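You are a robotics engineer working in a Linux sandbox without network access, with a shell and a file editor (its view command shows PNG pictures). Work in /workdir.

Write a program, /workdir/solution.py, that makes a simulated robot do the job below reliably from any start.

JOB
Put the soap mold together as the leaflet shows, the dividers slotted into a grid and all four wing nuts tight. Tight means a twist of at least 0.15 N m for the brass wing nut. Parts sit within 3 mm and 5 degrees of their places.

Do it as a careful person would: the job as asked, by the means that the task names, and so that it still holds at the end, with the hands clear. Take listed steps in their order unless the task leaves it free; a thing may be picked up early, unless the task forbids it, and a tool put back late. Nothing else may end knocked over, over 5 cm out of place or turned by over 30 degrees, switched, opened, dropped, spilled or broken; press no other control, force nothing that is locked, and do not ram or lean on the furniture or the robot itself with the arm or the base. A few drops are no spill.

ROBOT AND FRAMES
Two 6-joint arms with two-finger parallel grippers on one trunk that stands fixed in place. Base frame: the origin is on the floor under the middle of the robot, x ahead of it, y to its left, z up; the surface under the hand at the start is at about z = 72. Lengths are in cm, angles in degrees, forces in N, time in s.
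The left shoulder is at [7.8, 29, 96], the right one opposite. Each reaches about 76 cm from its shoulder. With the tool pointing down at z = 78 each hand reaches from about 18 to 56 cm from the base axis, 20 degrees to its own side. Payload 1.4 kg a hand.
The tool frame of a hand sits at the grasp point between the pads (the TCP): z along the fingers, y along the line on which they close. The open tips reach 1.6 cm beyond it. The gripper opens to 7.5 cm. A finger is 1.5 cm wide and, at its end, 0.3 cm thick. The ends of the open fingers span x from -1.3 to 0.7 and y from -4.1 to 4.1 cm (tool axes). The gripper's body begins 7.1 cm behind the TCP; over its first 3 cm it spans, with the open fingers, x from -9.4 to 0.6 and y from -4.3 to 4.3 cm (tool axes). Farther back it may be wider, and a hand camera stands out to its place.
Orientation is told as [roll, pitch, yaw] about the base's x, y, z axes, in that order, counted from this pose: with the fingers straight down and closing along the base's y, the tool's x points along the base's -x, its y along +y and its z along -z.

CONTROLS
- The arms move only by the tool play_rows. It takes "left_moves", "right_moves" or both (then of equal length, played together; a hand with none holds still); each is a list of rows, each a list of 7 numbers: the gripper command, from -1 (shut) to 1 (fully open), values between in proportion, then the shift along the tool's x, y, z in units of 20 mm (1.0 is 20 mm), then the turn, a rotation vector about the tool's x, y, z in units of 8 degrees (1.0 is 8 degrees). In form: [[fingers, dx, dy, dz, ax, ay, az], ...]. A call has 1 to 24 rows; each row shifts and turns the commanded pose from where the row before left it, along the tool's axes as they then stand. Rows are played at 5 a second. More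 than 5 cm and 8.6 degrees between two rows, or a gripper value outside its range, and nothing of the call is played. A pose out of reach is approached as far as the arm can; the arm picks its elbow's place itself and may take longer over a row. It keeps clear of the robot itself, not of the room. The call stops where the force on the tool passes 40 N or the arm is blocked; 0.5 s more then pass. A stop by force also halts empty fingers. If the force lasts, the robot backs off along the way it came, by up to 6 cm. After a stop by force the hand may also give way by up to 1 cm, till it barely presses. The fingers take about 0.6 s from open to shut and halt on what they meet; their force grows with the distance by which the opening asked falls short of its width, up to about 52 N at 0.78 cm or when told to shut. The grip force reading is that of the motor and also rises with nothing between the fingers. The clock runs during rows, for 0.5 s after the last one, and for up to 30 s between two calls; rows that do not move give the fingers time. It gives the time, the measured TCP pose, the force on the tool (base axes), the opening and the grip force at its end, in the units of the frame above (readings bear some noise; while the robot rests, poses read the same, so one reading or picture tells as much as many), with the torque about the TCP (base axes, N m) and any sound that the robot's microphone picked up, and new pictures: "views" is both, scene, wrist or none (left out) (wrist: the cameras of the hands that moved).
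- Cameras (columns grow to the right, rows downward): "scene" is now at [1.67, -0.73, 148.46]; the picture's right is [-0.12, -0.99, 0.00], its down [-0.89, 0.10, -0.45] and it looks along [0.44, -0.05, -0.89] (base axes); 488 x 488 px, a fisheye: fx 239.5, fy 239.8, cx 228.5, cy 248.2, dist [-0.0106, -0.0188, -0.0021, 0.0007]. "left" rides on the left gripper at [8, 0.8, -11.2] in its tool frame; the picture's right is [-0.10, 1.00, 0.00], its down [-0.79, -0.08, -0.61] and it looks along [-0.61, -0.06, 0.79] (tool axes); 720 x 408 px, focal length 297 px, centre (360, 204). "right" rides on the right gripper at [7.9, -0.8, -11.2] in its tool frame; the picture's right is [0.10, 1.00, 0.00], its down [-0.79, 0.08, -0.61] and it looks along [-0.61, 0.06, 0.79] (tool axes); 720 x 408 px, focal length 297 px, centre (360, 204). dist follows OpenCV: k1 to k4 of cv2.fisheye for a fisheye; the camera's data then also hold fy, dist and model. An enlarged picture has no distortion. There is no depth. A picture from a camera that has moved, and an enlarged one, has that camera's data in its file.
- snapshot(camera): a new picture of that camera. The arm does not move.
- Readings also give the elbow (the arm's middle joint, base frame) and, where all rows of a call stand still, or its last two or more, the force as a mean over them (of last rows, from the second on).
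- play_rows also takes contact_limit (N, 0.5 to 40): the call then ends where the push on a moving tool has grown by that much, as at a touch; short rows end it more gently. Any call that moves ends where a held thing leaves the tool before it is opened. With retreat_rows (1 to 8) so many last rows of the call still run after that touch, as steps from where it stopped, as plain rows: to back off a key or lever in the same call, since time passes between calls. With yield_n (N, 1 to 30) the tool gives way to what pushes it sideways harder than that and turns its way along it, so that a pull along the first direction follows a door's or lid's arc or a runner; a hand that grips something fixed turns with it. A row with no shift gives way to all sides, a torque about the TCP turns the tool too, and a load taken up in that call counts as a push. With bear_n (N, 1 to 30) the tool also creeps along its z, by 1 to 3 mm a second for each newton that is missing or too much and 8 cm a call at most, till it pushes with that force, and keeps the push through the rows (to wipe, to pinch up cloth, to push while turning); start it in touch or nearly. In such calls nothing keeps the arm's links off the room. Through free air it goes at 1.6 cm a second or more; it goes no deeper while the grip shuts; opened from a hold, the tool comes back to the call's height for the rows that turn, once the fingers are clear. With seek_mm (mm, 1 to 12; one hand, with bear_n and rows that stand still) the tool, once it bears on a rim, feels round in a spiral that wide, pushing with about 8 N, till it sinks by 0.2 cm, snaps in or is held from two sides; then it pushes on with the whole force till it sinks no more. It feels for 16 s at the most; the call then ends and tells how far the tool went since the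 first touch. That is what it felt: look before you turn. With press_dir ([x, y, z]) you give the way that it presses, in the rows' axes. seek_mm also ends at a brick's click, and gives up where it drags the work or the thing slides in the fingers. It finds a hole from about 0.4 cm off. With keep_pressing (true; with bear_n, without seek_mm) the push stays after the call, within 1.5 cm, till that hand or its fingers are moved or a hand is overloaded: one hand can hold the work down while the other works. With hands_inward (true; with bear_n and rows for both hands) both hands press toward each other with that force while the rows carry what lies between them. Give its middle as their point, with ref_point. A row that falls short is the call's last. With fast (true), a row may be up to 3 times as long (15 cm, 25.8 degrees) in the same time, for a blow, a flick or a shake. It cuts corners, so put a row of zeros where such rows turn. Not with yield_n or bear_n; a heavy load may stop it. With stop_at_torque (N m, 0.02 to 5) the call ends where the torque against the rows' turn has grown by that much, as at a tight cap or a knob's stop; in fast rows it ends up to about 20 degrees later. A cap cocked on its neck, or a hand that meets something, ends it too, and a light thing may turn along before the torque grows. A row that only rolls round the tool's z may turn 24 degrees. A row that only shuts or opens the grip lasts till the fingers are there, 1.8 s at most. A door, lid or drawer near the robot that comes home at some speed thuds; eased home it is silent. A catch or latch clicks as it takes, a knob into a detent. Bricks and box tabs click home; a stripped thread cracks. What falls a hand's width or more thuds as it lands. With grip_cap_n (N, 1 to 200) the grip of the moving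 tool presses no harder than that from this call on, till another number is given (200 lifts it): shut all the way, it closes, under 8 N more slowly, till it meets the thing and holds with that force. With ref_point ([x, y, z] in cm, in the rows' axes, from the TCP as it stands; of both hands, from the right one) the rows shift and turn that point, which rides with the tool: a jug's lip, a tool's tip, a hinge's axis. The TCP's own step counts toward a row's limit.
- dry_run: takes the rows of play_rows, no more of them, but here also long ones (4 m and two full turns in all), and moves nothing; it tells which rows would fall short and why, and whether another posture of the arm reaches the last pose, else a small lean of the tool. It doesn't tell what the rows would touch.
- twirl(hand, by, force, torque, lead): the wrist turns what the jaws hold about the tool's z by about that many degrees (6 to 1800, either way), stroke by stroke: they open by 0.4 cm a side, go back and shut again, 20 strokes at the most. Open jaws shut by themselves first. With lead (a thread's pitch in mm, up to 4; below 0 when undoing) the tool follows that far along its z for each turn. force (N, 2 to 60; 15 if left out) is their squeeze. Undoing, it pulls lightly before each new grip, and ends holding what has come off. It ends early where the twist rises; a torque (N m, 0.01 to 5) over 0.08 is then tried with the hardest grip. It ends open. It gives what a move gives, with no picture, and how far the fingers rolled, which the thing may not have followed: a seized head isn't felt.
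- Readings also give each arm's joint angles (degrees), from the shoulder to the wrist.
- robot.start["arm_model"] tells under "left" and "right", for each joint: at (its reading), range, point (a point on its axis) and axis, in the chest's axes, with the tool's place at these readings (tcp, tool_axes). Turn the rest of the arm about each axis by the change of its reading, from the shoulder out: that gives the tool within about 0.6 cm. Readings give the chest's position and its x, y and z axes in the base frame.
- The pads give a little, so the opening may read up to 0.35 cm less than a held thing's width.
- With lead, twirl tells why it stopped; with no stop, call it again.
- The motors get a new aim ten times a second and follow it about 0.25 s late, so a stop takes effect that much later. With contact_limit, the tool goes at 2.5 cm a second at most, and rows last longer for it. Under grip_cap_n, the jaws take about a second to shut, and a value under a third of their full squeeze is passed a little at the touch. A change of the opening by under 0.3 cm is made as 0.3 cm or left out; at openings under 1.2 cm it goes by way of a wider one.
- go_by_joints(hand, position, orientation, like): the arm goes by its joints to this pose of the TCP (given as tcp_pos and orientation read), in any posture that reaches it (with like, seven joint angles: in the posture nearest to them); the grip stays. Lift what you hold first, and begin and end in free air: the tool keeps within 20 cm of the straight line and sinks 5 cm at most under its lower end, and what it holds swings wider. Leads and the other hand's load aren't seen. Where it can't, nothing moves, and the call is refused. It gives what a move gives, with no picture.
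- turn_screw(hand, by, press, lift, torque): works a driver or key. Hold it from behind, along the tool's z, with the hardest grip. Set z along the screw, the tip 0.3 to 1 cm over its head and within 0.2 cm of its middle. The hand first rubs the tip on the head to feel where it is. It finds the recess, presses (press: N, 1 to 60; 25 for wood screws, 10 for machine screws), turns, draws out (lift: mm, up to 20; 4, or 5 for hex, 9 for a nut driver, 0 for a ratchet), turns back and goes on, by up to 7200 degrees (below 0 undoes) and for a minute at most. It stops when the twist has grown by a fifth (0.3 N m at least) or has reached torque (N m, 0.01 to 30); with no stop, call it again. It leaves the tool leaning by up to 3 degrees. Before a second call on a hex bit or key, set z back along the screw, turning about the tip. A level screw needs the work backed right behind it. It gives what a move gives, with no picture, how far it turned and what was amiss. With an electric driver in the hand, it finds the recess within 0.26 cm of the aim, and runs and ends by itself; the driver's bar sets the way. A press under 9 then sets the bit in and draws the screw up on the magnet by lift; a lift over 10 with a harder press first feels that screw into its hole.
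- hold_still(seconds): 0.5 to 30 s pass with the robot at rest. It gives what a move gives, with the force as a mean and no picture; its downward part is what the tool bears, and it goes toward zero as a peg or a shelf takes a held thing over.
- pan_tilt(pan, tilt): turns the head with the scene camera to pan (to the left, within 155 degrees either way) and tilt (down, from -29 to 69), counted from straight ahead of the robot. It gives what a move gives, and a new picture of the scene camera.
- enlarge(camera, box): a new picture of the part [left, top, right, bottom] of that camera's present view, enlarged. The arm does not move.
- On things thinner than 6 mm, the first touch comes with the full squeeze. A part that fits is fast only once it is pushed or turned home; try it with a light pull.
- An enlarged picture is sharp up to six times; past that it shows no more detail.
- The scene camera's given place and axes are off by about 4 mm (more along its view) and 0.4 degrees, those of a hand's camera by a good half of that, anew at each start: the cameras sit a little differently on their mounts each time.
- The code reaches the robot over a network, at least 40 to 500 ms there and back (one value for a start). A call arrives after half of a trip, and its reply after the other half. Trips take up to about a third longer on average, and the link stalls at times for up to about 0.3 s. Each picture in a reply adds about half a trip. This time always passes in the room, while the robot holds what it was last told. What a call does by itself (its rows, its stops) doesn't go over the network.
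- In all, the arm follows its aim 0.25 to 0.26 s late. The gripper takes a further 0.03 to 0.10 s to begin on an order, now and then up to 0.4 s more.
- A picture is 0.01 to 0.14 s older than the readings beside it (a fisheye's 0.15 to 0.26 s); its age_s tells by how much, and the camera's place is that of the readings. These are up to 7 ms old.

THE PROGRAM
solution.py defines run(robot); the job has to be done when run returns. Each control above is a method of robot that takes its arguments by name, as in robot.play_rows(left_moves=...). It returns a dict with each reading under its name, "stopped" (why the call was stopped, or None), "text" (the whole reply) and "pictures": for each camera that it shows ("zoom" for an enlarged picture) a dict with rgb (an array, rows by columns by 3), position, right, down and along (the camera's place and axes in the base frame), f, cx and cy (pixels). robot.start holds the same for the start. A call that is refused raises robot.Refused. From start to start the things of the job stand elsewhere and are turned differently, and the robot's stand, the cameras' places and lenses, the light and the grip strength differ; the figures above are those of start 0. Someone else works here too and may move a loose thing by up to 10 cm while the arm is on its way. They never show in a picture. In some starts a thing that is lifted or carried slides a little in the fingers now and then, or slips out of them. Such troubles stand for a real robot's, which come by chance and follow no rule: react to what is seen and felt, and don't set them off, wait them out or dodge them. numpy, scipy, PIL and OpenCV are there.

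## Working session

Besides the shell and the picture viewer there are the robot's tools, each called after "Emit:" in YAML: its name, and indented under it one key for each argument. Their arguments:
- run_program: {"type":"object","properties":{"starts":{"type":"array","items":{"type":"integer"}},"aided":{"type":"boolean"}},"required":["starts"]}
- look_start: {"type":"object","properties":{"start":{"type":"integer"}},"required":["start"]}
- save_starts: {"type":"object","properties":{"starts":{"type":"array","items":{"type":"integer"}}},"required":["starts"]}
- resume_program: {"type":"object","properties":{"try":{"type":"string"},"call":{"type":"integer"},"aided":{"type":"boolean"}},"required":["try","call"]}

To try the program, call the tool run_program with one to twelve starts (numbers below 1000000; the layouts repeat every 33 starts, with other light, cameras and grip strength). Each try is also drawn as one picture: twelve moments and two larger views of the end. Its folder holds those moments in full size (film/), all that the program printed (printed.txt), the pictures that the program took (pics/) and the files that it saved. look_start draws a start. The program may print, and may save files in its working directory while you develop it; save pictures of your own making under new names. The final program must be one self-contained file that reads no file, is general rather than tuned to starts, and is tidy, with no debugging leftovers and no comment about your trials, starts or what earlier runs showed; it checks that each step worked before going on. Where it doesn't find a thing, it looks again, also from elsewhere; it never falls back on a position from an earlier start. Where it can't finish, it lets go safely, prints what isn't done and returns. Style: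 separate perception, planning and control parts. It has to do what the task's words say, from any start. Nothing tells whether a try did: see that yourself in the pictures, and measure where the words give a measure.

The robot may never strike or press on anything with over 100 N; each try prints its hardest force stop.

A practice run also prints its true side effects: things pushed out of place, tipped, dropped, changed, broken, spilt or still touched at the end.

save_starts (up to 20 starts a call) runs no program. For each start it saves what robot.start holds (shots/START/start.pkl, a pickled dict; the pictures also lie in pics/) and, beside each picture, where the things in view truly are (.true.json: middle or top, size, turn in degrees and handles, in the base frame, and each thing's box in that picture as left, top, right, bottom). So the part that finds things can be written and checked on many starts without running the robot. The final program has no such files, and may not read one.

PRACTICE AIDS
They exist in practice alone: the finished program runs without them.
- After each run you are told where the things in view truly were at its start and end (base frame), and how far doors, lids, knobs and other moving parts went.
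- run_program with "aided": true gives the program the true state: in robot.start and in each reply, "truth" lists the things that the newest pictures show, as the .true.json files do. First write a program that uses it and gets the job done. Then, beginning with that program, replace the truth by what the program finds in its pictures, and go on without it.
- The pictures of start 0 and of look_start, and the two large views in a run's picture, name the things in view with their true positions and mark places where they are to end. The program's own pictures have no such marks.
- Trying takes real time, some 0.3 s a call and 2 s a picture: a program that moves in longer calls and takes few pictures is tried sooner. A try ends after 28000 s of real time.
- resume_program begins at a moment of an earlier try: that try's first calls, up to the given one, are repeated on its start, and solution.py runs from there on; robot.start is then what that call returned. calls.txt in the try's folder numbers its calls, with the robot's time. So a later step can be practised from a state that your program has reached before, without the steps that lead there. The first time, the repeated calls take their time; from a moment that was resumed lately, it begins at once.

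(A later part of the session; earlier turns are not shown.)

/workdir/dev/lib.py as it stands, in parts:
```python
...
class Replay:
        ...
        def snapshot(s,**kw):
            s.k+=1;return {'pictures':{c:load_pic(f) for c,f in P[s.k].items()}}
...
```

```bash
cd /workdir; ls; ls runs 2>/dev/null | tail -30; cat dev/sum.py; cat dev/tr.sh; cat dev/e22.py; cat dev/e23.py; cat dev/rig.py
```

```text
__pycache__
dev
pics
runs
shots
solution.py
start0
042_start83
042_start84
042_start85
043_start36
044_start34
044_start37
044_start42
044_start45
044_start47
044_start48
044_start49
044_start50
044_start51
044_start77
044_start79
044_start85
045_start37
046_start20
046_start21
046_start22
046_start23
046_start24
046_start25
046_start26
046_start27
046_start28
046_start29
046_start30
046_start31
047_start26
import sys,re,glob
for d in sorted(glob.glob('/workdir/runs/%s_*'%sys.argv[1]),key=lambda d:int(d.split('start')[-1])):
    if len(sys.argv)>2 and d.split('start')[-1] not in sys.argv[2:]: continue
    out=[];taps=0;hand='';last=None
    try: L=open(d+'/trace.txt').read().splitlines()
    except FileNotFoundError: continue
    for l in L:
        w=l.split()
        if len(w)<3: continue
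        if w[2]=='tap': taps+=1
        elif w[2]=='take': hand=w[3][0]
        elif w[2]=='FITTED': out.append('%s%s%d'%(w[3][0].upper(),hand,taps));taps=0
        elif w[2]=='set': out.append('.')
        elif w[2]=='TIGHT': out.append('T')
        elif w[2] in('TROUBLE','FURTHER'):
            t=' '.join(w[3:]).replace('the ','')[:44]
            if t!=last or not out[-1].startswith('['): out.append('[%s%s %s]'%(w[0],'/t%d'%taps if taps else '',t))
            last=t;taps=0
    print(d.split('start')[-1]+':',' '.join(out).replace('. ','.'),'+t%d'%taps if taps else '')
#!/bin/sh
# tr.sh RUN from to [pattern]
awk -v a=$2 -v b=$3 '$1>=a && $1<=b {$2="";print}' /workdir/runs/$1/trace.txt | grep -E "${4:-.}" | sed 's/  */ /g; s/\[ /[/g; s/ \]/]/g; s/\b0\.\([0-9]\)/.\1/g' | cut -c1-170
def go(robot):
    MAX_CALLS[0]=1500;MAX_WALL[0]=3600
    job_run(robot)
def go(robot):
    MAX_CALLS[0]=700;MAX_WALL[0]=1500
    job=resumed_job(robot)
    try: job.run();print('DONE')
    except Trouble as e: job.give_up(e)

# ---- experiment harness ----
import pickle, time
np.set_printoptions(precision=2,suppress=True,linewidth=200)
def tw(a,b): return twist_between(a,b)*[1,1,1,57.3,57.3,57.3]
TAP=[];MAX_CALLS=[500];MAX_WALL=[1500];T0=time.time()
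class Budget(BaseException): pass
class Tap:
    def __init__(s,robot): s._r=robot; s.log=[('start',{},robot.start,None)]; s.start=robot.start; s.Refused=robot.Refused; s.truth=robot.start.get('truth',[]); s.seen={}; s.time=0; s.looks=[]
    def __getattr__(s,name):
        f=getattr(s._r,name)
        def call(**kw):
            if len(s.log)==2: globals()['T0']=time.time()
            if len(s.log)>1 and len(s.log)>MAX_CALLS[0] or len(s.log)>1 and time.time()-T0>MAX_WALL[0]: raise Budget('%d calls %.0f s wall'%(len(s.log),time.time()-T0))
            r=f(**kw); s.log.append((name,kw,{k:v for k,v in r.items() if k!='pictures'},None))
            if r.get('truth'): s.truth=r['truth']
            s.time=r.get('time',s.time)
            return r
        return call
TRACE=open('trace.txt','w')
def report(*a): print('%d %.0fs'%(len(TAP[0].log)-1,TAP[0].time),*a,flush=True,file=TRACE)
NAMES={'long wall':'long mold','short wall':'short mold','bar':'bar','white divider':'white','green divider':'green','nut':'nut','base':'base'}
LASTB=[None]
def true_of(body):
    c=[t for t in TAP[0].truth if NAMES[body.kind] in t['name']]
    return min(c,key=lambda t:length(np.array(t['centre'])-body.position)) if c else None
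def truth_miss(hands,arm):
    t,b=true_of(arm.load),true_of(hands.bench.base) or LASTB[0];LASTB[0]=b
    if not t or not b: return ''
    B=flat(*b['centre'][:2],72,(b['yaw']+90)*DEG)
    mid=apply(arm.load.pose,(arm.load.shape.low+arm.load.shape.high)/2)
    return 'err %s t%s'%(mid-hands.bench.base.position-np.array(t['centre'])+B[:3,3],t['tilt'])
def say(rig,arm,tag=''):
    r=rig.reply;h=arm.hand
    report(tag,'p',arm.tool[:3,3],'o',tool_degrees(arm.tool[:3,:3]),'F',r[h+'_ft_force'],'T',r[h+'_ft_torque'],'w',arm.width,r['stopped'] or '')
def overlay(view,targets,scenery=(),gap=4.0):
    im=np.ascontiguousarray(view.rgb.astype(np.uint8)[...,::-1])
    if not len(targets): return im
    e=Edges(view,targets,scenery,gap)
    if len(e.owner):
        for p,q in zip(e.pixels,e.scores(1).max(1)):
            cv2.circle(im,tuple(int(v) for v in np.rint(p*16)),12,(0,int(255*min(1,q*2)),int(255*min(1,2-2*q))),-1,cv2.LINE_AA,4)
    return im
_look=Hands.look
def _logged_look(self,arm,*a,**k):
    before=dict(things=[(b.kind,b.pose) for b in self.bench.things],tool=arm.tool,load=self.bench.things.index(arm.load) if arm.load else None)
    m=_look(self,arm,*a,**k);n=len(TAP[0].log)-1
    for i,v in enumerate(self.views):
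        cv2.imwrite('look_%04d_%d.jpg'%(n,i),overlay(v,m.targets,self.bench.things),[1,88])
    return m
Hands.look=_logged_look
def save_state(rig,bench,name):
    st=dict(n=len(TAP[0].log)-1,things=[(b.kind,b.pose) for b in bench.things],fitted=[bench.things.index(b) for b in bench.fitted],tight=[bench.things.index(b) for b in bench.tight],head=rig.head_error,tint=rig.tint,fisheye=rig.fisheye,
      arms=[dict({k:v for k,v in a.__dict__.items() if k not in('model','load')},m=a.model.__dict__,load=bench.things.index(a.load) if a.load else None) for a in rig.arms])
    for a in st['arms']: a['picture']=dict(a['picture'],rgb=a['picture']['rgb'].shape)
    st['fisheye']=dict(st['fisheye'],rgb=st['fisheye']['rgb'].shape)
    pickle.dump(st,open('state_%04d_%s.pkl'%(st['n'],name),'wb'))
def load_state(robot,st):
    bench=Bench([Body(k,p) for k,p in st['things']]);bench.fitted=[bench.things[i] for i in st['fitted']]
    bench.tight=[bench.things[i] for i in st.get('tight',[])]
    rig=Rig.__new__(Rig);rig.pan=0;rig.robot,rig.reply,rig.head_error=robot,robot.start,st['head'];rig.arms=[];rig.stop=None;rig.tint=st.get('tint',np.array([0,.05,.02]))
    rig.fisheye=dict(st['fisheye'],rgb=np.zeros(st['fisheye']['rgb'],np.uint8))
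    for d in st['arms']:
        a=Arm.__new__(Arm);d=dict(d);a.model=ArmModel(d['side']);a.model.__dict__.update(d.pop('m'));a.__dict__.update(d)
        a.picture=dict(a.picture,rgb=np.zeros(a.picture['rgb'],np.uint8))
        a.tint=d.get('tint',np.array([0,.05,0]) if d['side']>0 else np.array([0,-.12,.11]))
        a.load=None if d['load'] is None else bench.things[d['load']];rig.arms.append(a)
    return rig,bench
job_run=run
def run(robot):
    global T0
    robot.start.get('time');T0=time.time()
    t=Tap(robot);TAP.append(t)
    try: go(t)
    except Budget as e: print('BUDGET',e)
    except Exception as e:
        import traceback
        print('EXC',repr(e),[(f.name,f.lineno) for f in traceback.extract_tb(e.__traceback__)][-6:])
    finally: print('wall %.0f s, cpu %.0f s, %d calls'%(time.time()-T0,time.process_time(),len(t.log))); pickle.dump(t.log,open('log.pkl','wb'))
def resume(robot):
    st=min(STATES,key=lambda s:sum(np.abs(a['joints']-read_joints(robot.start,a['hand'])).sum() for a in s['arms']))
    return load_state(robot,st)
def wrap(angle): return (angle + np.pi) % (2 * np.pi) - np.pi
def tool_degrees(rotation): return Rotation.from_matrix(rotation @ TOOL_DOWN).as_euler("xyz", degrees=True)
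```

```bash
cd /workdir; ls runs/046_start29 | head -20; sed -n '680,712p' runs/046_start29/calls.txt | cut -c1-260; cat runs/046_start29/printed.txt | head -30; grep -n "HUB_GRASP =\|WOUND_BACK =\|SPINS =\|\"nut\": *Handling\|HUB_HEIGHT =\|NUT_SEAT" dev/src/[abe]*.py; sed -n '/^def turning_cost/,/^def stroke_start/p' dev/src/e_plan.py
```

```text
calls.txt
film
film.png
pics
printed.txt
solution.py
680 1452.0 s snapshot
681 1452.5 s enlarge
682 1456.1 s play_rows
683 1457.1 s play_rows
684 1458.8 s play_rows
685 1464.4 s play_rows
686 1465.6 s play_rows
687 1471.2 s play_rows
688 1472.2 s play_rows
689 1473.2 s play_rows
690 1474.9 s play_rows
691 1483.0 s play_rows
692 1484.0 s play_rows
693 1485.2 s play_rows
694 1490.9 s play_rows
695 1492.1 s play_rows
696 1498.1 s play_rows
697 1499.1 s play_rows
698 1500.3 s play_rows
699 1505.9 s play_rows
700 1507.0 s play_rows
701 1508.4 s play_rows
702 1509.4 s play_rows
703 1510.6 s play_rows
704 1512.3 s play_rows
705 1513.3 s play_rows
706 1514.9 s play_rows
707 1516.4 s play_rows
708 1516.7 s snapshot
709 1517.2 s enlarge
710 1521.0 s play_rows
711 1522.2 s play_rows
712 1523.3 s play_rows
Setback at 223 s: the nut did not come to sit well in the fingers.
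Setback at 896 s: the nut is not where it was.
Setback at 1513 s: the fingers did not close well on the nut in the mold.
Setback at 1525 s: the fingers did not close well on the nut in the mold.
Setback at 1537 s: the fingers did not close well on the nut in the mold.
Setback at 1549 s: the fingers did not close well on the nut in the mold.
Setback at 1564 s: the fingers did not close well on the nut in the mold.
Setback at 1577 s: the fingers did not close well on the nut in the mold.
Setback at 1578 s: the right arm was stopped: stopped in row 3 (right hand): the held thing left the tool; the commanded pose is now the measured one.
Setback at 1858 s: no way to take the nut.
Setback at 1862 s: no way to take the nut.
Setback at 1862 s: no way to take the nut.
Setback at 1862 s: no way to take the nut.
Setback at 1862 s: no way to take the nut.
Setback at 1862 s: no way to take the nut.
Setback at 1862 s: no way to take the nut.
Setback at 1862 s: no way to take the nut.
Setback at 1862 s: no way to take the nut.
Setback at 1862 s: no way to take the nut.
Setback at 1862 s: no way to take the nut.
Setback at 1862 s: no way to take the nut.
Not done, because no way to take the nut. Still to fit: 1 x nut; nuts not tight: 1.
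dev/src/b_models.py:9:NUT_SEAT = PLATE[2] + WALL_HEIGHT + BAR_HEIGHT
dev/src/e_plan.py:19:    "nut": Handling(HUB, 0.0, (0,), 1.0, 1.05),
dev/src/e_plan.py:23:SPINS = np.array([flat(0, 0, 0, yaw) for yaw in np.arange(0, 360, 4) * DEG])
dev/src/e_plan.py:40:    return [list(moved(SPINS[::3], (x, y, NUT_SEAT))) for x, y in itertools.product(both(STUD_X), both(STUD_Y))]
dev/src/e_plan.py:229:HUB_GRASP = GRASPS["nut"][3]          # it leans so that the wrist stays over the nut as the hand turns
dev/src/e_plan.py:727:WOUND_BACK = 95 * DEG          # the last joint's angle at the start of a stroke
def turning_cost(arm, nuts, grasps, leeway=0.0):
    """How awkward it is to give nuts at some poses a good half turn."""
    tools = np.array([nuts @ flat(0, 0, 0, angle) @ grasps for angle in np.linspace(0, -190 * DEG, 5)])
    return (reach_cost(arm, tools, (0, 3), leeway) + 0.5 * stretch_cost(arm, tools)).max(0)


def stroke_start(arm, position):
```

```bash
cd /workdir; sed -n '/^class Freedom/,/^class Edges/p;/^class Match/,$p' dev/src/c_vision.py; sed -n '/^def identify_nut/,/^def brass_near/p' dev/src/c_vision2.py; grep -n -i "nut" dev/src/b_models.py
```

```text
class Freedom:
    """A way in which bodies or views may be off together: spread holds one-sigma twists as columns."""

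    def __init__(self, movers, pivot, spread):
        self.movers, self.pivot, self.spread = list(movers), np.array(pivot, float), spread
        self.state = np.zeros(spread.shape[1])

    def step(self, change):
        twist = self.spread @ change
        for mover in self.movers:
            mover.pose = twisted(mover.pose, twist, self.pivot)
        self.pivot = self.pivot + twist[:3]
        self.state = self.state + change


def spread_of(shift, degrees, axes=np.eye(3)):
    """One-sigma twists: shifts along the axes and turns about them; zeros are left out."""
    spread = np.zeros((6, 6))
    spread[:3, :3] = axes * np.broadcast_to(shift, 3)
    spread[3:, 3:] = axes * np.broadcast_to(degrees, 3) * DEG
    return spread[:, np.abs(spread).sum(0) > 0]


def sliding(bodies, shift, degrees):
    """The freedom of things that stand on the table."""
    return Freedom(bodies, np.mean([b.position for b in bodies], 0),
                   spread_of((shift, shift, 0), (0, 0, degrees)))


class Edges:
class Match:
    """The outcome of a fit: how well each body's edges are borne out, and what doubt is left."""

    def __init__(self, targets, seen, agreement, freedoms, covariance):
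        self.targets, self.agreement = targets, agreement
        self.owner = np.concatenate([np.zeros(0, int)] + [edges.owner for edges in seen])
        self.veiled = np.concatenate([np.zeros(0, bool)] + [edges.veiled for edges in seen])
        self.freedoms, self.covariance = freedoms, covariance

    def _of(self, bodies):
        return np.isin(self.owner, [i for i, body in enumerate(self.targets) if body in bodies or not bodies])

    def expected(self, *bodies):
        """How many edge points should show."""
        return float(np.where(self.veiled, self.agreement, 1)[self._of(bodies)].sum())

    def support(self, *bodies):
        return float(self.agreement[self._of(bodies)].sum())

    def quality(self, *bodies):
        return self.support(*bodies) / (self.expected(*bodies) + 3)

    def doubt(self, mover, point, against=None):
        """The standard deviation of a mover's point along x, y and z, against another mover's."""
        rates = np.hstack([
            (f.spread[:3] + np.cross(f.spread[3:].T, point - f.pivot).T)
            * ((mover in f.movers) - (against in f.movers)) for f in self.freedoms])
        return np.sqrt(np.diag(rates @ self.covariance @ rates.T))


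def search_freedoms(scores, rates, state, reach, random):
    """The step that puts most edge points on likely edges, by a narrowing random search."""
    if len(scores) > 500:
        some = random.choice(len(scores), 500, replace=False)
        scores, rates = scores[some], rates[some]
    rows = np.arange(len(scores)) * scores.shape[1]
    mean, root = -state, np.eye(len(state))
    for _ in range(9):
        blur = max(0.3 * np.median(np.linalg.norm(rates @ root, axis=1)), 0.8)
        field = ndimage.gaussian_filter1d(ndimage.maximum_filter1d(scores, 2 * int(blur / 2) + 1, axis=1),
                                          blur * 0.7, axis=1, mode="constant")
        field[:, [0, -1]] = field.mean(1, keepdims=True)
        steps = mean + random.standard_normal((700, len(state))) @ root.T
        offsets = np.clip(np.rint(steps @ rates.T + reach), 0, 2 * reach).astype(np.intp)
        worth = field.ravel()[offsets + rows].mean(1) - 0.002 * ((steps + state) ** 2).sum(1)
        best = steps[np.argsort(-worth)[:35]]
        mean = best[:12].mean(0)
        root = np.linalg.cholesky(0.75 * (best - mean).T @ (best - mean) / 35 + 0.25 * root @ root.T
                                  + 1e-9 * np.eye(len(state)))
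    return mean


def fit(views, targets, freedoms, scenery=(), searches=1, gap=6.0):
    """Moves bodies and views within their freedoms till the targets' edges lie on the pictures' edges."""
    random = np.random.default_rng(1)
    splits = np.cumsum([len(f.state) for f in freedoms])[:-1]
    match = Match(targets, [], np.zeros(0), freedoms, np.eye(sum(len(f.state) for f in freedoms)))
    for stage in range(searches + 2):
        seen = [e for e in (Edges(view, targets, scenery, gap) for view in views if targets) if len(e.owner)]
        if not seen:
            break
        state = np.concatenate([f.state for f in freedoms])
        rates = np.vstack([np.hstack([e.rates(targets, f) for f in freedoms]) for e in seen])
        reach = 5
        if stage < searches:
            reach = int(np.clip(2.5 * np.percentile(np.linalg.norm(rates, axis=1), 80) + 3, 6, 70))
        scores = np.vstack([e.scores(reach) for e in seen])
        step = search_freedoms(scores, rates, state, reach, random) if stage < searches else 0 * state
        contrast = np.vstack([e.contrast for e in seen])
        peaks = scores * (contrast >= ndimage.maximum_filter1d(contrast, 3, axis=1))
        bounds = np.cumsum([len(e.owner) for e in seen])[:-1]
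        for width in (2.5, 1.5, 1.0) if stage <= searches else (1.2, 0.8):
            apart = np.arange(-reach, reach + 1) - (rates @ step)[:, None]
            pick = (peaks / (1 + (apart / width) ** 2)).argmax(1)
            worth = peaks[np.arange(len(pick)), pick]
            offsets = np.concatenate([e.sharpen(o) for e, o in zip(seen, np.split(pick - reach, bounds))])
            for _ in range(4):
                agreement = worth / (1 + ((offsets - rates @ step) / width) ** 2) ** 2
                information = rates.T @ (rates * agreement[:, None]) + np.eye(len(state))
                step = np.linalg.solve(information, rates.T @ (agreement * offsets) - state)
        for freedom, change in zip(freedoms, np.split(step, splits)):
            freedom.step(change)
        agreement = worth / (1 + ((offsets - rates @ step) / 1.3) ** 4)
        match = Match(targets, seen, agreement, freedoms, np.linalg.inv(information))
    return match


def identify_nut(views, spot, scenery, shift):
    """The nut that fits best with its middle near a spot, lying or standing, and the fit's quality."""
    rated = []
    for rest, span in ((NUT_LYING, 360), (NUT_NOSED, 360), (np.eye(3), 180)):
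        for yaw in np.arange(0, span, 36) * DEG:
            pose = rest_pose("nut", turn(Z * yaw) @ rest)
            nut = Body("nut", shifted(pose, np.r_[spot - 0.85 * pose[:2, 2], 0]))
            rated.append((fit(views, [nut], resting_freedoms([nut], shift, 14), scenery, gap=2.0).quality(), nut))
    return max(rated, key=lambda pair: pair[0])


def brass_near(views, point, scenery):
9:NUT_SEAT = PLATE[2] + WALL_HEIGHT + BAR_HEIGHT
14:HUB, HUB_HEIGHT, WING_SPAN = 1.5, 1.07, 3.4   # a nut's hub and wings
139:def nut_shape():
162:    "nut": nut_shape(),
207:        return self.kind != "nut" and self.pose[2, 2] < 0.998
```

```bash
cd /workdir; for r in 040_start33 040_start40 040_start41; do echo == $r; grep -n -B7 -A4 "did not close well on the nut" runs/$r/trace.txt | cut -c1-150 | sed 's/  */ /g' | head -40; done; for s in 20 21 22 28; do echo == $s; grep "close well" runs/046_start$s/printed.txt; tail -1 runs/046_start$s/calls.txt; done
```

```text
== 040_start33
351-909 2012s seen [(0.31, np.float64(-0.0)), (0.18, np.float64(-0.01))] 0
352-909 2012s TIGHT ([28.1, -12.0, 81.5], 107.0, 0)
353-912 2017s seen [(0.36, np.float64(-0.05)), (0.42, np.float64(-0.11))] 23
354-919 2030s stroke 0 29 2 True [80.6, 82.5]
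355-923 2032s seen [(0.5, np.float64(-0.02)), (0.38, np.float64(-0.03))] 22
356-923 2032s TIGHT ([45.3, -12.5, 81.5], 81.0, 0)
357-927 2046s seen [(0.5, np.float64(0.01)), (0.38, np.float64(0.02))] 21
358:931 2054s TROUBLE the fingers did not close well on the nut in the mold
359-936 2058s seen [(0.51, np.float64(-0.01)), (0.39, np.float64(-0.01))] 0
360-940 2067s stroke 0 27 2 True [80.6, 82.5]
361-944 2070s seen [(0.51, np.float64(0.01)), (0.39, np.float64(0.02))] 22
362-944 2070s TIGHT ([45.8, 10.2, 81.5], -135.0, 0)
== 040_start40
270-527 961s tap False [ 0. -0. 0. 0.] [0. 0. 0. 0.] [-0.04 0.24 -0.03 0. ] 0.03 err [-0.03 0.02 -0.13] t1
271-528 964s tap True [ 0. -0.01 -0.01 0. ] [-0.03 0.14 -0. 0. ] [-0.06 0.02 -0.48 0. ] 0.47 err [-0.04 0. 0.01] t0
272-531 974s catch False 0.4 0.1 err [-0.09 0.12 -0.06] t0
273-533 975s FITTED nut ([44.6, 5.7, 82.1], 51.0, 0)
274-536 981s seen [(0.55, np.float64(-0.0)), (0.43, np.float64(-0.0))] 1
275-565 1044s seen [(0.56, np.float64(0.0)), (0.44, np.float64(0.01))] -1
276-592 1109s seen [(0.51, np.float64(0.01)), (0.39, np.float64(0.01))] 0
277:620 1164s TROUBLE the fingers did not close well on the nut in the mold
278-625 1167s seen [(0.48, np.float64(0.0)), (0.36, np.float64(0.0))] -2
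279-632 1178s stroke 0 49 1 True [80.6, 82.5]
280-636 1180s seen [(0.48, np.float64(-0.08)), (0.36, np.float64(-0.16))] 19
281-636 1180s TIGHT ([44.7, 5.6, 81.5], -147.0, 0)
== 040_start41
302-578 1157s tap False [-0.08 -0.12 0.25 0. ] [-0.04 -0.03 0. 0. ] [ 0.04 -0.09 0.26 0. ] -0.01 err [-0.16 -0.14 0.25] t1
303-580 1160s tap True [-0.12 -0.19 0.26 0. ] [-0.01 -0.02 0. 0. ] [-0.17 -0.14 0.13 0. ] 0.45 err [-0.32 -0.12 0.3 ] t0
304-583 1172s catch False 0.76 0.12 err [-0.18 -0.03 0.33] t0
305-585 1174s FITTED nut ([44.7, 2.7, 82.1], -132.0, 0)
306-588 1179s seen [(0.52, np.float64(-0.0)), (0.4, np.float64(-0.01))] 2
307-612 1244s seen [(0.55, np.float64(0.01)), (0.44, np.float64(0.01))] -3
308-639 1312s seen [(0.55, np.float64(0.0)), (0.43, np.float64(0.01))] -5
309:659 1357s TROUBLE the fingers did not close well on the nut in the mold
310-664 1361s seen [(0.39, np.float64(0.03)), (0.27, np.float64(0.04))] -15
311-679 1390s stroke 1 32 1 True [80.6, 82.5]
312-683 1393s seen [(0.47, np.float64(0.0)), (0.35, np.float64(0.02))] 21
313-683 1393s TIGHT ([44.6, 2.7, 81.5], 34.0, 0)
== 20
Setback at 992 s: the fingers did not close well on the nut in the mold.
Setback at 1003 s: the fingers did not close well on the nut in the mold.
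998 2041.8 s play_rows
== 21
Setback at 876 s: the fingers did not close well on the nut in the mold.
Setback at 885 s: the fingers did not close well on the nut in the mold.
951 1790.7 s play_rows
== 22
Setback at 1994 s: the fingers did not close well on the nut in the mold.
1111 2037.4 s play_rows
== 28
Setback at 1446 s: the fingers did not close well on the nut in the mold.
Setback at 2167 s: the fingers did not close well on the nut in the mold.
Setback at 2261 s: the fingers did not close well on the nut in the mold.
1035 2317.4 s play_rows
```

```bash
cd /workdir; cat > dev/t70.py <<'E'
import pickle,sys
for r,n in (("040_start33",931),("040_start40",620),("040_start41",659)):
    L=pickle.load(open(f'runs/{r}/log.pkl','rb'))
    print(r)
    for i in range(n-9,n+12):
        name,kw,rep,_=L[i]
        if name!='play_rows': print(i,name);continue
        h='left' if 'left_moves' in kw else 'right'
        rows=kw[h+'_moves']
        print(i,len(rows),'g%.2f'%rows[-1][0],'rot%.0f'%(8*sum(x[6] for x in rows)),{k:v for k,v in kw.items() if 'moves' not in k},rep[h+'_tcp_pos'],rep[h+'_orientation'][2],'w',rep[h+'_grip_width'],'T',rep[h+'_ft_torque'][2],(rep['stopped'] or '')[:40])
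E
python3 dev/t70.py | sed 's/  */ /g'
```

```text
040_start33
922 snapshot
923 enlarge
924 22 g0.23 rot118 {} [13.75, -55.68, 97.19] -60.5 w 4.58 T 0.0 
925 23 g0.23 rot36 {} [45.29, 10.4, 84.58] 22.2 w 4.58 T -0.06 
926 snapshot
927 enlarge
928 5 g0.23 rot-21 {} [45.65, 10.06, 82.34] 43.6 w 4.58 T -0.05 
929 1 g0.23 rot-0 {} [45.67, 10.0, 82.09] 44.1 w 4.58 T 0.05 
930 1 g-1.00 rot0 {} [46.4, 11.09, 82.28] 44.6 w 0.25 T 0.03 
931 1 g-0.28 rot0 {} [45.93, 10.37, 82.22] 44.3 w 2.65 T -0.04 
932 1 g0.03 rot0 {} [45.69, 10.24, 82.18] 44.0 w 3.85 T -0.06 
933 3 g0.03 rot-1 {} [45.68, 10.19, 85.76] 44.4 w 3.85 T -0.08 
934 1 g0.23 rot1 {} [45.55, 10.28, 84.66] 43.9 w 4.55 T -0.1 
935 snapshot
936 enlarge
937 3 g0.23 rot-0 {} [45.59, 10.11, 82.41] 44.0 w 4.55 T 0.03 
938 1 g-1.00 rot0 {} [45.5, 10.13, 82.31] 44.0 w 1.38 T 0.02 
939 22 g-1.00 rot152 {'stop_at_torque': 0.26} [45.6, 10.32, 82.33] 18.6 w 1.3 T -0.08 stopped in row 5 (left hand): the torque
940 11 g-1.00 rot16 {'stop_at_torque': 0.26} [45.58, 10.29, 82.32] 16.8 w 1.3 T 0.05 stopped in row 4 (left hand): the torque
941 1 g0.23 rot0 {} [45.58, 10.3, 82.33] 16.6 w 4.6 T 0.02 
942 2 g0.23 rot-0 {} [45.29, 10.26, 84.66] 16.6 w 4.6 T -0.02 
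040_start40
611 24 g-1.00 rot168 {'stop_at_torque': 0.26} [44.8, 5.73, 82.28] -109.5 w 1.39 T 0.08 
612 1 g-1.00 rot7 {'stop_at_torque': 0.26} [44.72, 5.62, 82.28] -116.6 w 1.39 T 0.09 
613 1 g0.23 rot0 {} [44.73, 5.66, 82.31] -116.5 w 4.58 T -0.02 
614 24 g0.23 rot-168 {} [44.79, 5.78, 82.12] 55.4 w 4.58 T -0.06 
615 1 g0.23 rot-7 {} [44.79, 6.01, 82.11] 62.6 w 4.58 T -0.08 
616 1 g0.23 rot0 {} [44.57, 5.92, 82.1] 62.7 w 4.58 T -0.01 
617 1 g0.23 rot-0 {} [44.55, 5.87, 82.1] 62.8 w 4.58 T -0.06 
618 1 g0.23 rot1 {} [44.55, 5.77, 82.15] 62.2 w 4.58 T -0.02 
619 1 g-1.00 rot0 {} [45.26, 7.01, 82.19] 62.8 w 0.25 T -0.09 
620 1 g-0.28 rot0 {} [44.84, 6.11, 82.2] 62.5 w 2.67 T -0.02 
621 1 g0.03 rot0 {} [44.72, 5.86, 82.25] 62.4 w 3.86 T -0.02 
622 3 g0.03 rot-1 {} [44.77, 5.35, 85.47] 63.1 w 3.86 T -0.03 
623 1 g0.23 rot0 {} [44.69, 5.45, 85.01] 63.0 w 4.58 T -0.04 
624 snapshot
625 enlarge
626 5 g0.23 rot4 {} [44.63, 5.5, 82.23] 60.2 w 4.58 T 0.04 
627 1 g0.23 rot0 {} [44.65, 5.51, 82.24] 60.1 w 4.58 T 0.04 
628 1 g0.23 rot-0 {} [44.67, 5.54, 82.24] 60.1 w 4.58 T 0.07 
629 1 g0.23 rot-0 {} [44.67, 5.56, 82.24] 60.2 w 4.58 T 0.05 
630 1 g-1.00 rot0 {} [44.55, 5.69, 82.25] 60.1 w 1.39 T 0.05 
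631 24 g-1.00 rot168 {'stop_at_torque': 0.26} [44.74, 5.9, 82.25] 12.3 w 1.3 T -0.08 stopped in row 8 (left hand): the torque
040_start41
650 1 g-1.00 rot0 {} [44.17, 1.43, 82.73] 54.0 w 1.39 T -0.01 
651 24 g-1.00 rot170 {'stop_at_torque': 0.26} [44.82, 1.88, 82.7] -122.8 w 1.39 T 0.1 
652 1 g0.23 rot0 {} [44.86, 1.84, 82.82] -122.9 w 4.57 T 0.07 
653 24 g0.23 rot-168 {} [44.02, 1.67, 82.46] 51.6 w 4.57 T -0.07 
654 1 g0.23 rot-7 {} [44.05, 1.82, 82.4] 58.4 w 4.57 T -0.06 
655 1 g0.23 rot-0 {} [44.07, 1.83, 82.54] 58.6 w 4.57 T -0.01 
656 1 g0.23 rot0 {} [44.09, 1.76, 82.56] 58.6 w 4.57 T -0.01 
657 1 g0.23 rot0 {} [44.12, 1.74, 82.54] 58.7 w 4.57 T -0.03 
658 1 g-1.00 rot0 {} [45.28, 2.57, 82.6] 59.3 w 0.45 T -0.22 
659 1 g-0.28 rot0 {} [44.78, 2.03, 82.63] 58.9 w 2.75 T -0.06 
660 1 g0.05 rot0 {} [44.44, 1.83, 82.66] 58.8 w 3.94 T 0.0 
661 3 g0.05 rot-0 {} [44.38, 1.52, 86.04] 59.0 w 3.94 T -0.04 
662 1 g0.23 rot1 {} [44.28, 1.19, 85.4] 59.0 w 4.55 T -0.01 
663 snapshot
664 enlarge
665 5 g0.23 rot15 {} [44.07, 1.51, 82.45] 43.8 w 4.55 T 0.0 
666 1 g0.23 rot-1 {} [44.07, 1.51, 82.77] 44.1 w 4.55 T -0.03 
667 1 g0.23 rot-0 {} [44.39, 1.46, 82.9] 44.2 w 4.55 T -0.01 
668 1 g0.23 rot0 {} [44.35, 1.47, 82.67] 44.2 w 4.55 T -0.02 
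669 1 g-1.00 rot0 {} [44.38, 1.71, 82.82] 43.9 w 1.39 T 0.0 
670 24 g-1.00 rot167 {'stop_at_torque': 0.26} [44.65, 1.62, 82.73] -130.5 w 1.39 T 0.11 
```

```bash
cd /workdir; sed -n '/^def pad_point/,/^def pinches/p' dev/src/e_plan.py; grep -n "GRIP_POINT =\|FINGER_TIP =" dev/src/*.py; sed -n '/^def nut_shape/,/^def /p' dev/src/b_models.py; cat > dev/t70.py <<'E'
import pickle,sys,glob,numpy as np
good=[];bad=[]
for f in sorted(glob.glob('runs/04[0-4]_*/log.pkl')+glob.glob('runs/03[6-9]_*/log.pkl')):
    L=pickle.load(open(f,'rb'))
    for i in range(2,len(L)):
        name,kw,rep,_=L[i]
        if name!='play_rows' or len([k for k in kw if 'moves' in k])!=1: continue
        h='left' if 'left_moves' in kw else 'right'
        prev=next(L[j][2] for j in range(i-1,-1,-1) if h+'_tcp_pos' in L[j][2])
        if kw[h+'_moves'][-1][0]==-1 and len(kw[h+'_moves'])==1 and 4.5<prev[h+'_grip_width']<4.7 and 80<rep[h+'_tcp_pos'][2]<85 and abs(rep[h+'_orientation'][0])<25 and abs(rep[h+'_orientation'][1])<30:
            y=np.radians(rep[h+'_orientation'][2]);d=np.array(rep[h+'_tcp_pos'])-prev[h+'_tcp_pos']
            row=(d[0]*np.cos(y)+d[1]*np.sin(y),-d[0]*np.sin(y)+d[1]*np.cos(y),d[2],rep[h+'_grip_width'])
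            (good if abs(row[3]-1.5)<.28 else bad).append(row+((f[5:16],i,h),))
g=np.array([r[:4] for r in good]);print(len(g),g.mean(0).round(3),g.std(0).round(3),np.percentile(g[:,0],[1,5,50,95,99]).round(2),np.percentile(g[:,3],[1,5,50,95,99]))
for b in bad: print(np.round(b[:4],2),b[4])
E
python3 dev/t70.py
```

```text
def pad_point(axes, up, rise):
    """The middle of a pad at some rise over its lowest corner, from the TCP, for tool axes and an up direction."""
    pad = PAD @ axes.T
    over = pad @ up - (pad @ up).min() - rise
    return np.mean([a + (b - a) * u / (u - v) for a, b, u, v in zip(pad, np.roll(pad, 1, 0), over, np.roll(over, 1))
                    if u * v < 0], 0)


def nut_grasps():
    """Grasps across the hub of a nut that stands, and on the hub's ends for one that lies with its y axis up."""
    grasps = []
    for tilt, flip in itertools.product(np.array([0, 15, -15, 30, -30]) * DEG, both(1)):
        axes = tool_axes((np.sin(tilt), 0, -np.cos(tilt)), flip * Y)
        grasps.append(frame(Z * (0.6 - 0.3 * abs(tilt)) - pad_point(axes, Z, 0.3), axes))
    for tilt, flip in itertools.product(np.array([0, 15, -15, 28, -28, 38, -38, 47, -47]) * DEG, both(1)):
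        axes = tool_axes((np.sin(tilt), -np.cos(tilt), 0), flip * Z)
        depth = PINCH + 0.25 * abs(tilt)
        grasps.append(frame((0, HUB / 2 - depth / 3, HUB_HEIGHT / 2) - pad_point(axes, Y, depth * 2 / 3), axes))
    return np.array(grasps)


def pinches(grasps):
dev/src/b_models.py:172:FINGER_TIP = np.array([0.1, 0.0, 1.55])
dev/src/e_plan.py:6:GRIP_POINT = np.array([-0.25, 0.0, 0.6])                    # the middle of a pad, in tool axes
def nut_shape():
    """The origin is the middle of the hub's underside; the wings spread along x and rise along z."""
    wing = [(0.7, 0.3), (1.5, 0.7), (WING_SPAN / 2, 1.53), (1.33, 1.9), (0.62, 1.03)]
    return Shape([round_solid(0, 0, [(0, HUB / 2), (0.95, HUB / 2), (HUB_HEIGHT, 0.63)], BRASS, sides=16),
                  round_solid(0, 0, [(HUB_HEIGHT, 0.33), (HUB_HEIGHT + 0.01, 0.33)], UNKNOWN, decal=1),
                  round_solid(0, 0, [(-0.01, 0.39), (0, 0.39)], UNKNOWN, decal=-1)]
                 + [slab([(side * x, z) for x, z in wing], both(0.15), BRASS) for side in both(1)],
                 spacing=0.1)


def rack_shape(half_x, half_y, rail_x):
608 [-0.005 -0.002  0.008  1.377] [0.053 0.094 0.071 0.013] [-0.12 -0.09 -0.    0.08  0.13] [1.3507 1.36   1.38   1.39   1.39  ]
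[-0.13  0.17  0.41  0.24] ('036_start4/', 896, 'right')
[ 1.32 -0.02  0.15  0.24] ('036_start6/', 1265, 'left')
[1.29 0.26 0.19 0.25] ('040_start33', 930, 'left')
[ 1.43 -0.06  0.04  0.25] ('040_start40', 619, 'left')
[ 1.31 -0.57  0.06  0.45] ('040_start41', 658, 'left')
```

```bash
cd /workdir; cat > solution.py <<'E'
def run(robot):
    s = robot.start
    print({k: s[k] for k in s if k.startswith("right_") and "joint" not in k and "elbow" not in k}, s.get("stopped"))
    print(s["text"][:300].replace("\n", " | "))
    r = robot.snapshot(camera="right")
    for t in r.get("truth", []):
        if "nut" in t["name"] or "base" in t["name"]:
            print(t["name"], t["centre"], t["yaw"], t.get("tilt"), t.get("foot_top_z"))
E
```

```text
(no output)
```

Emit:
resume_program:
  try: "046_start29"
  call: 691
  aided: true

```text
start 29: the program ran to its end; ended at 1484 s after 1 calls; force stops 0; side effects: soap bar1 is still touched; soap nut1 is still touched; picture: runs/048_start29/film.png
truly, at the start (base frame, cm): long mold wall middle [55.2, 12.6, 74.5], turned -4.0 degrees; short mold wall middle [66.2, -47.4, 74.5], turned -12.0 degrees; dark clamp bar middle [39.1, -59.2, 72.6], turned 93.0 degrees; long mold wall middle [26.1, 1.0, 74.5], turned -54.0 degrees; short mold wall middle [64.8, -35.8, 74.5], turned -102.0 degrees; dark clamp bar middle [51.3, 36.6, 72.6], turned -39.0 degrees; long white divider middle [51.4, 24.8, 75.0], turned 8.0 degrees; long white divider middle [52.0, 20.7, 75.0], turned 8.0 degrees; short green divider middle [45.6, -31.9, 75.0], turned 7.0 degrees; short green divider middle [46.1, -36.1, 75.0], turned 7.0 degrees; short green divider middle [46.6, -40.3, 75.0], turned 7.0 degrees; short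 green divider middle [47.2, -44.4, 75.0], turned 7.0 degrees; brass wing nut middle [38.4, -14.3, 72.7], turned -24.0 degrees; brass wing nut middle [40.5, -25.6, 72.7], turned -113.0 degrees; brass wing nut middle [38.8, 0.3, 72.7], turned 102.0 degrees; brass wing nut middle [32.1, -17.7, 72.7], turned -169.0 degrees
truly, at the end (base frame, cm): long mold wall middle [44.3, -5.8, 76.9], turned -95.0 degrees; short mold wall middle [36.7, 6.1, 76.9], turned -4.0 degrees; dark clamp bar middle [35.1, -16.4, 80.0], turned 176.0 degrees; long mold wall middle [27.6, -4.5, 76.9], turned 86.0 degrees; short mold wall middle [35.0, -16.5, 76.9], turned 176.0 degrees; dark clamp bar middle [36.8, 6.1, 80.0], turned -5.0 degrees; long white divider middle [33.4, -5.1, 76.6], turned -94.0 degrees; long white divider middle [38.3, -5.5, 76.6], turned -94.0 degrees; short green divider middle [36.0, -3.2, 76.6], turned -4.0 degrees; short green divider middle [36.3, 1.2, 76.6], turned -4.0 degrees; short green divider middle [35.7, -7.4, 76.6], turned -4.0 degrees; short green divider middle [35.4, -11.7, 76.6], turned -4.0 degrees; brass wing nut middle [43.6, -17.1, 81.6], turned -58.0 degrees; brass wing nut middle [29.7, 38.5, 72.6], turned -160.0 degrees; brass wing nut middle [45.4, 5.5, 81.5], turned 151.0 degrees; brass wing nut middle [30.0, 18.1, 73.0], turned -180.0 degrees
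{'right_tcp_pos': [43.28, -16.89, 82.23], 'right_orientation': [-2.3, -11.0, -57.7], 'right_ft_force': [-2.1, -1.3, -0.1], 'right_ft_torque': [0.22, -0.07, 0.12], 'right_grip_width': 1.38, 'right_gripper_force': 56.0} None
time: 1483.0 | left_tcp_pos: [13.7, 55.64, 97.26] | left_orientation: [0.3, -0.2, 60.5] | left_ft_force: [0.7, -0.1, -0.7] | left_ft_torque: [0.02, -0.02, -0.03] | left_grip_width: 4.59 | left_gripper_force: 0.0 | left_joint angles: [-71.3, 8.2, 0.0, 97.5, 74.1, 90.3, -10.9] | left_elbow: [7.81, 35.5, 122.11] | right
brass wing nut [43.6, -17.1, 81.6] -58.0 0 [80.6, 82.6]
brass wing nut [29.7, 38.5, 72.6] -160.0 120 [71.5, 73.7]
brass wing nut [45.4, 5.5, 81.5] 151.0 0 [80.6, 82.5]
brass wing nut [30.0, 18.1, 73.0] -180.0 0 [72.0, 73.9]
```

Emit:
resume_program:
  try: "046_start29"
  call: 697
  aided: true

```text
start 29: the program ran to its end; ended at 1500 s after 1 calls; force stops 0; side effects: soap bar1 is still touched; soap nut1 is still touched; picture: runs/049_start29/film.png
truly, at the start (base frame, cm): long mold wall middle [55.2, 12.6, 74.5], turned -4.0 degrees; short mold wall middle [66.2, -47.4, 74.5], turned -12.0 degrees; dark clamp bar middle [39.1, -59.2, 72.6], turned 93.0 degrees; long mold wall middle [26.1, 1.0, 74.5], turned -54.0 degrees; short mold wall middle [64.8, -35.8, 74.5], turned -102.0 degrees; dark clamp bar middle [51.3, 36.6, 72.6], turned -39.0 degrees; long white divider middle [51.4, 24.8, 75.0], turned 8.0 degrees; long white divider middle [52.0, 20.7, 75.0], turned 8.0 degrees; short green divider middle [45.6, -31.9, 75.0], turned 7.0 degrees; short green divider middle [46.1, -36.1, 75.0], turned 7.0 degrees; short green divider middle [46.6, -40.3, 75.0], turned 7.0 degrees; short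 green divider middle [47.2, -44.4, 75.0], turned 7.0 degrees; brass wing nut middle [38.4, -14.3, 72.7], turned -24.0 degrees; brass wing nut middle [40.5, -25.6, 72.7], turned -113.0 degrees; brass wing nut middle [38.8, 0.3, 72.7], turned 102.0 degrees; brass wing nut middle [32.1, -17.7, 72.7], turned -169.0 degrees
truly, at the end (base frame, cm): long mold wall middle [44.3, -5.8, 76.9], turned -94.0 degrees; dark clamp bar middle [35.1, -16.4, 80.0], turned 176.0 degrees; long mold wall middle [27.6, -4.5, 76.9], turned 86.0 degrees; short mold wall middle [35.0, -16.5, 76.9], turned 176.0 degrees; dark clamp bar middle [36.8, 6.1, 80.0], turned -5.0 degrees; long white divider middle [33.4, -5.1, 76.6], turned -94.0 degrees; long white divider middle [38.3, -5.5, 76.6], turned -94.0 degrees; short green divider middle [36.3, 1.2, 76.6], turned -4.0 degrees; short green divider middle [35.7, -7.4, 76.6], turned -4.0 degrees; short green divider middle [35.4, -11.7, 76.6], turned -4.0 degrees; brass wing nut middle [43.6, -17.1, 81.5], turned 116.0 degrees; brass wing nut middle [29.7, 38.5, 72.6], turned -160.0 degrees; soap mold base middle [35.9, -5.1, 76.8], turned -94.0 degrees; wide divider holder middle [46.4, -38.2, 73.0], turned -83.0 degrees; turner motor middle [43.0, 64.5, 75.8], turned -90.0 degrees; soap mold leaflet middle [82.9, -12.0, 85.3], turned -90.0 degrees
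{'right_tcp_pos': [43.33, -17.01, 82.24], 'right_orientation': [-2.6, -11.6, -65.6], 'right_ft_force': [-7.2, -3.2, -0.1], 'right_ft_torque': [0.17, -0.33, 0.07], 'right_grip_width': 1.38, 'right_gripper_force': 56.0} None
time: 1499.1 | left_tcp_pos: [13.69, 55.64, 97.26] | left_orientation: [0.3, -0.2, 60.5] | left_ft_force: [0.7, -0.2, -0.8] | left_ft_torque: [0.02, -0.03, -0.02] | left_grip_width: 4.59 | left_gripper_force: 0.0 | left_joint angles: [-71.3, 8.2, 0.0, 97.5, 74.1, 90.3, -10.9] | left_elbow: [7.81, 35.5, 122.11] | righ
brass wing nut [43.6, -17.1, 81.5] 116.0 0 [80.6, 82.5]
brass wing nut [29.7, 38.5, 72.6] -160.0 120 [71.5, 73.7]
soap mold base [35.9, -5.1, 76.8] -94.0 0 [72.0, 81.7]
```

```bash
cd /workdir; sed -n '724,748p' dev/src/e_plan.py; grep -n "WING_ROOM\|back_off" dev/src/*.py; cat dev/explib2.py | head -40; grep -n "^def yaw_of" -A4 dev/src/a_geometry.py; ls runs/040_start40/*tight* runs/042_start79/*tight* runs/042_start83/*tight*
```

```text
# ---- the screwing stroke ----

WOUND_BACK = 95 * DEG          # the last joint's angle at the start of a stroke


def turning_cost(arm, nuts, grasps, leeway=0.0):
    """How awkward it is to give nuts at some poses a good half turn."""
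    tools = np.array([nuts @ flat(0, 0, 0, angle) @ grasps for angle in np.linspace(0, -190 * DEG, 5)])
    return (reach_cost(arm, tools, (0, 3), leeway) + 0.5 * stretch_cost(arm, tools)).max(0)


def stroke_start(arm, position):
    """The pose of a nut at which the hand on its hub has its wrist wound back."""
    poses = moved(SPINS, position)
    wrists = np.nan_to_num(arm.model.joints_for(poses @ HUB_GRASP)[:, 5])
    return poses[np.abs(wrists - WOUND_BACK).argmin()]


def stroke_cost(arm, position):
    return float(turning_cost(arm, stroke_start(arm, position), HUB_GRASP))


# ---- drawing the base within reach ----

dev/src/h_skills.py:9:WING_ROOM = 4.6              # an opening at which the fingers pass round a nut's wings
dev/src/h_skills.py:226:    def back_off(self, arm, distance=3.5):
dev/src/h_skills.py:267:            self.back_off(arm)
dev/src/h_skills.py:298:        self.back_off(arm)
dev/src/h_skills.py:324:        self.back_off(arm)
dev/src/h_skills.py:545:            self.back_off(arm)
dev/src/h_skills.py:601:        arm.opening = WING_ROOM
dev/src/h_skills.py:620:        self.let_go(arm, WING_ROOM)
dev/src/h_skills.py:644:                self.back_off(arm, 2.5)
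dev/src/i_job.py:199:            self.hands.back_off(arm)
def short(t): return t and (t['centre'],t['yaw'],t.get('tilt'))
def resumed_job(robot):
    rig,bench=resume(robot);job=Job.__new__(Job)
    job.rig,job.arms,job.bench,job.hands,job.pick,job.false_leads=rig,rig.arms,bench,Hands(rig,bench),None,[];job.missed=[];job.mishaps=Trouble,robot.Refused,ValueError
    job.get_bearings=lambda:None
    if bench.fitted: job.bring_base_near=lambda:None
    return job
73:def yaw_of(pose):
74-    return float(np.arctan2(pose[1, 0], pose[0, 0]))
75-
76-
77-def shifted(pose, shift):
runs/040_start40/state_0514_tight.pkl
runs/040_start40/state_0636_tight.pkl
runs/040_start40/state_0762_tight.pkl
runs/040_start40/state_0893_tight.pkl
runs/040_start40/state_0904_tight.pkl
runs/040_start40/state_0917_tight.pkl
runs/040_start40/state_0928_tight.pklls: cannot access 'runs/042_start79/*tight*': No such file or directory
ls: cannot access 'runs/042_start83/*tight*': No such file or directory
```

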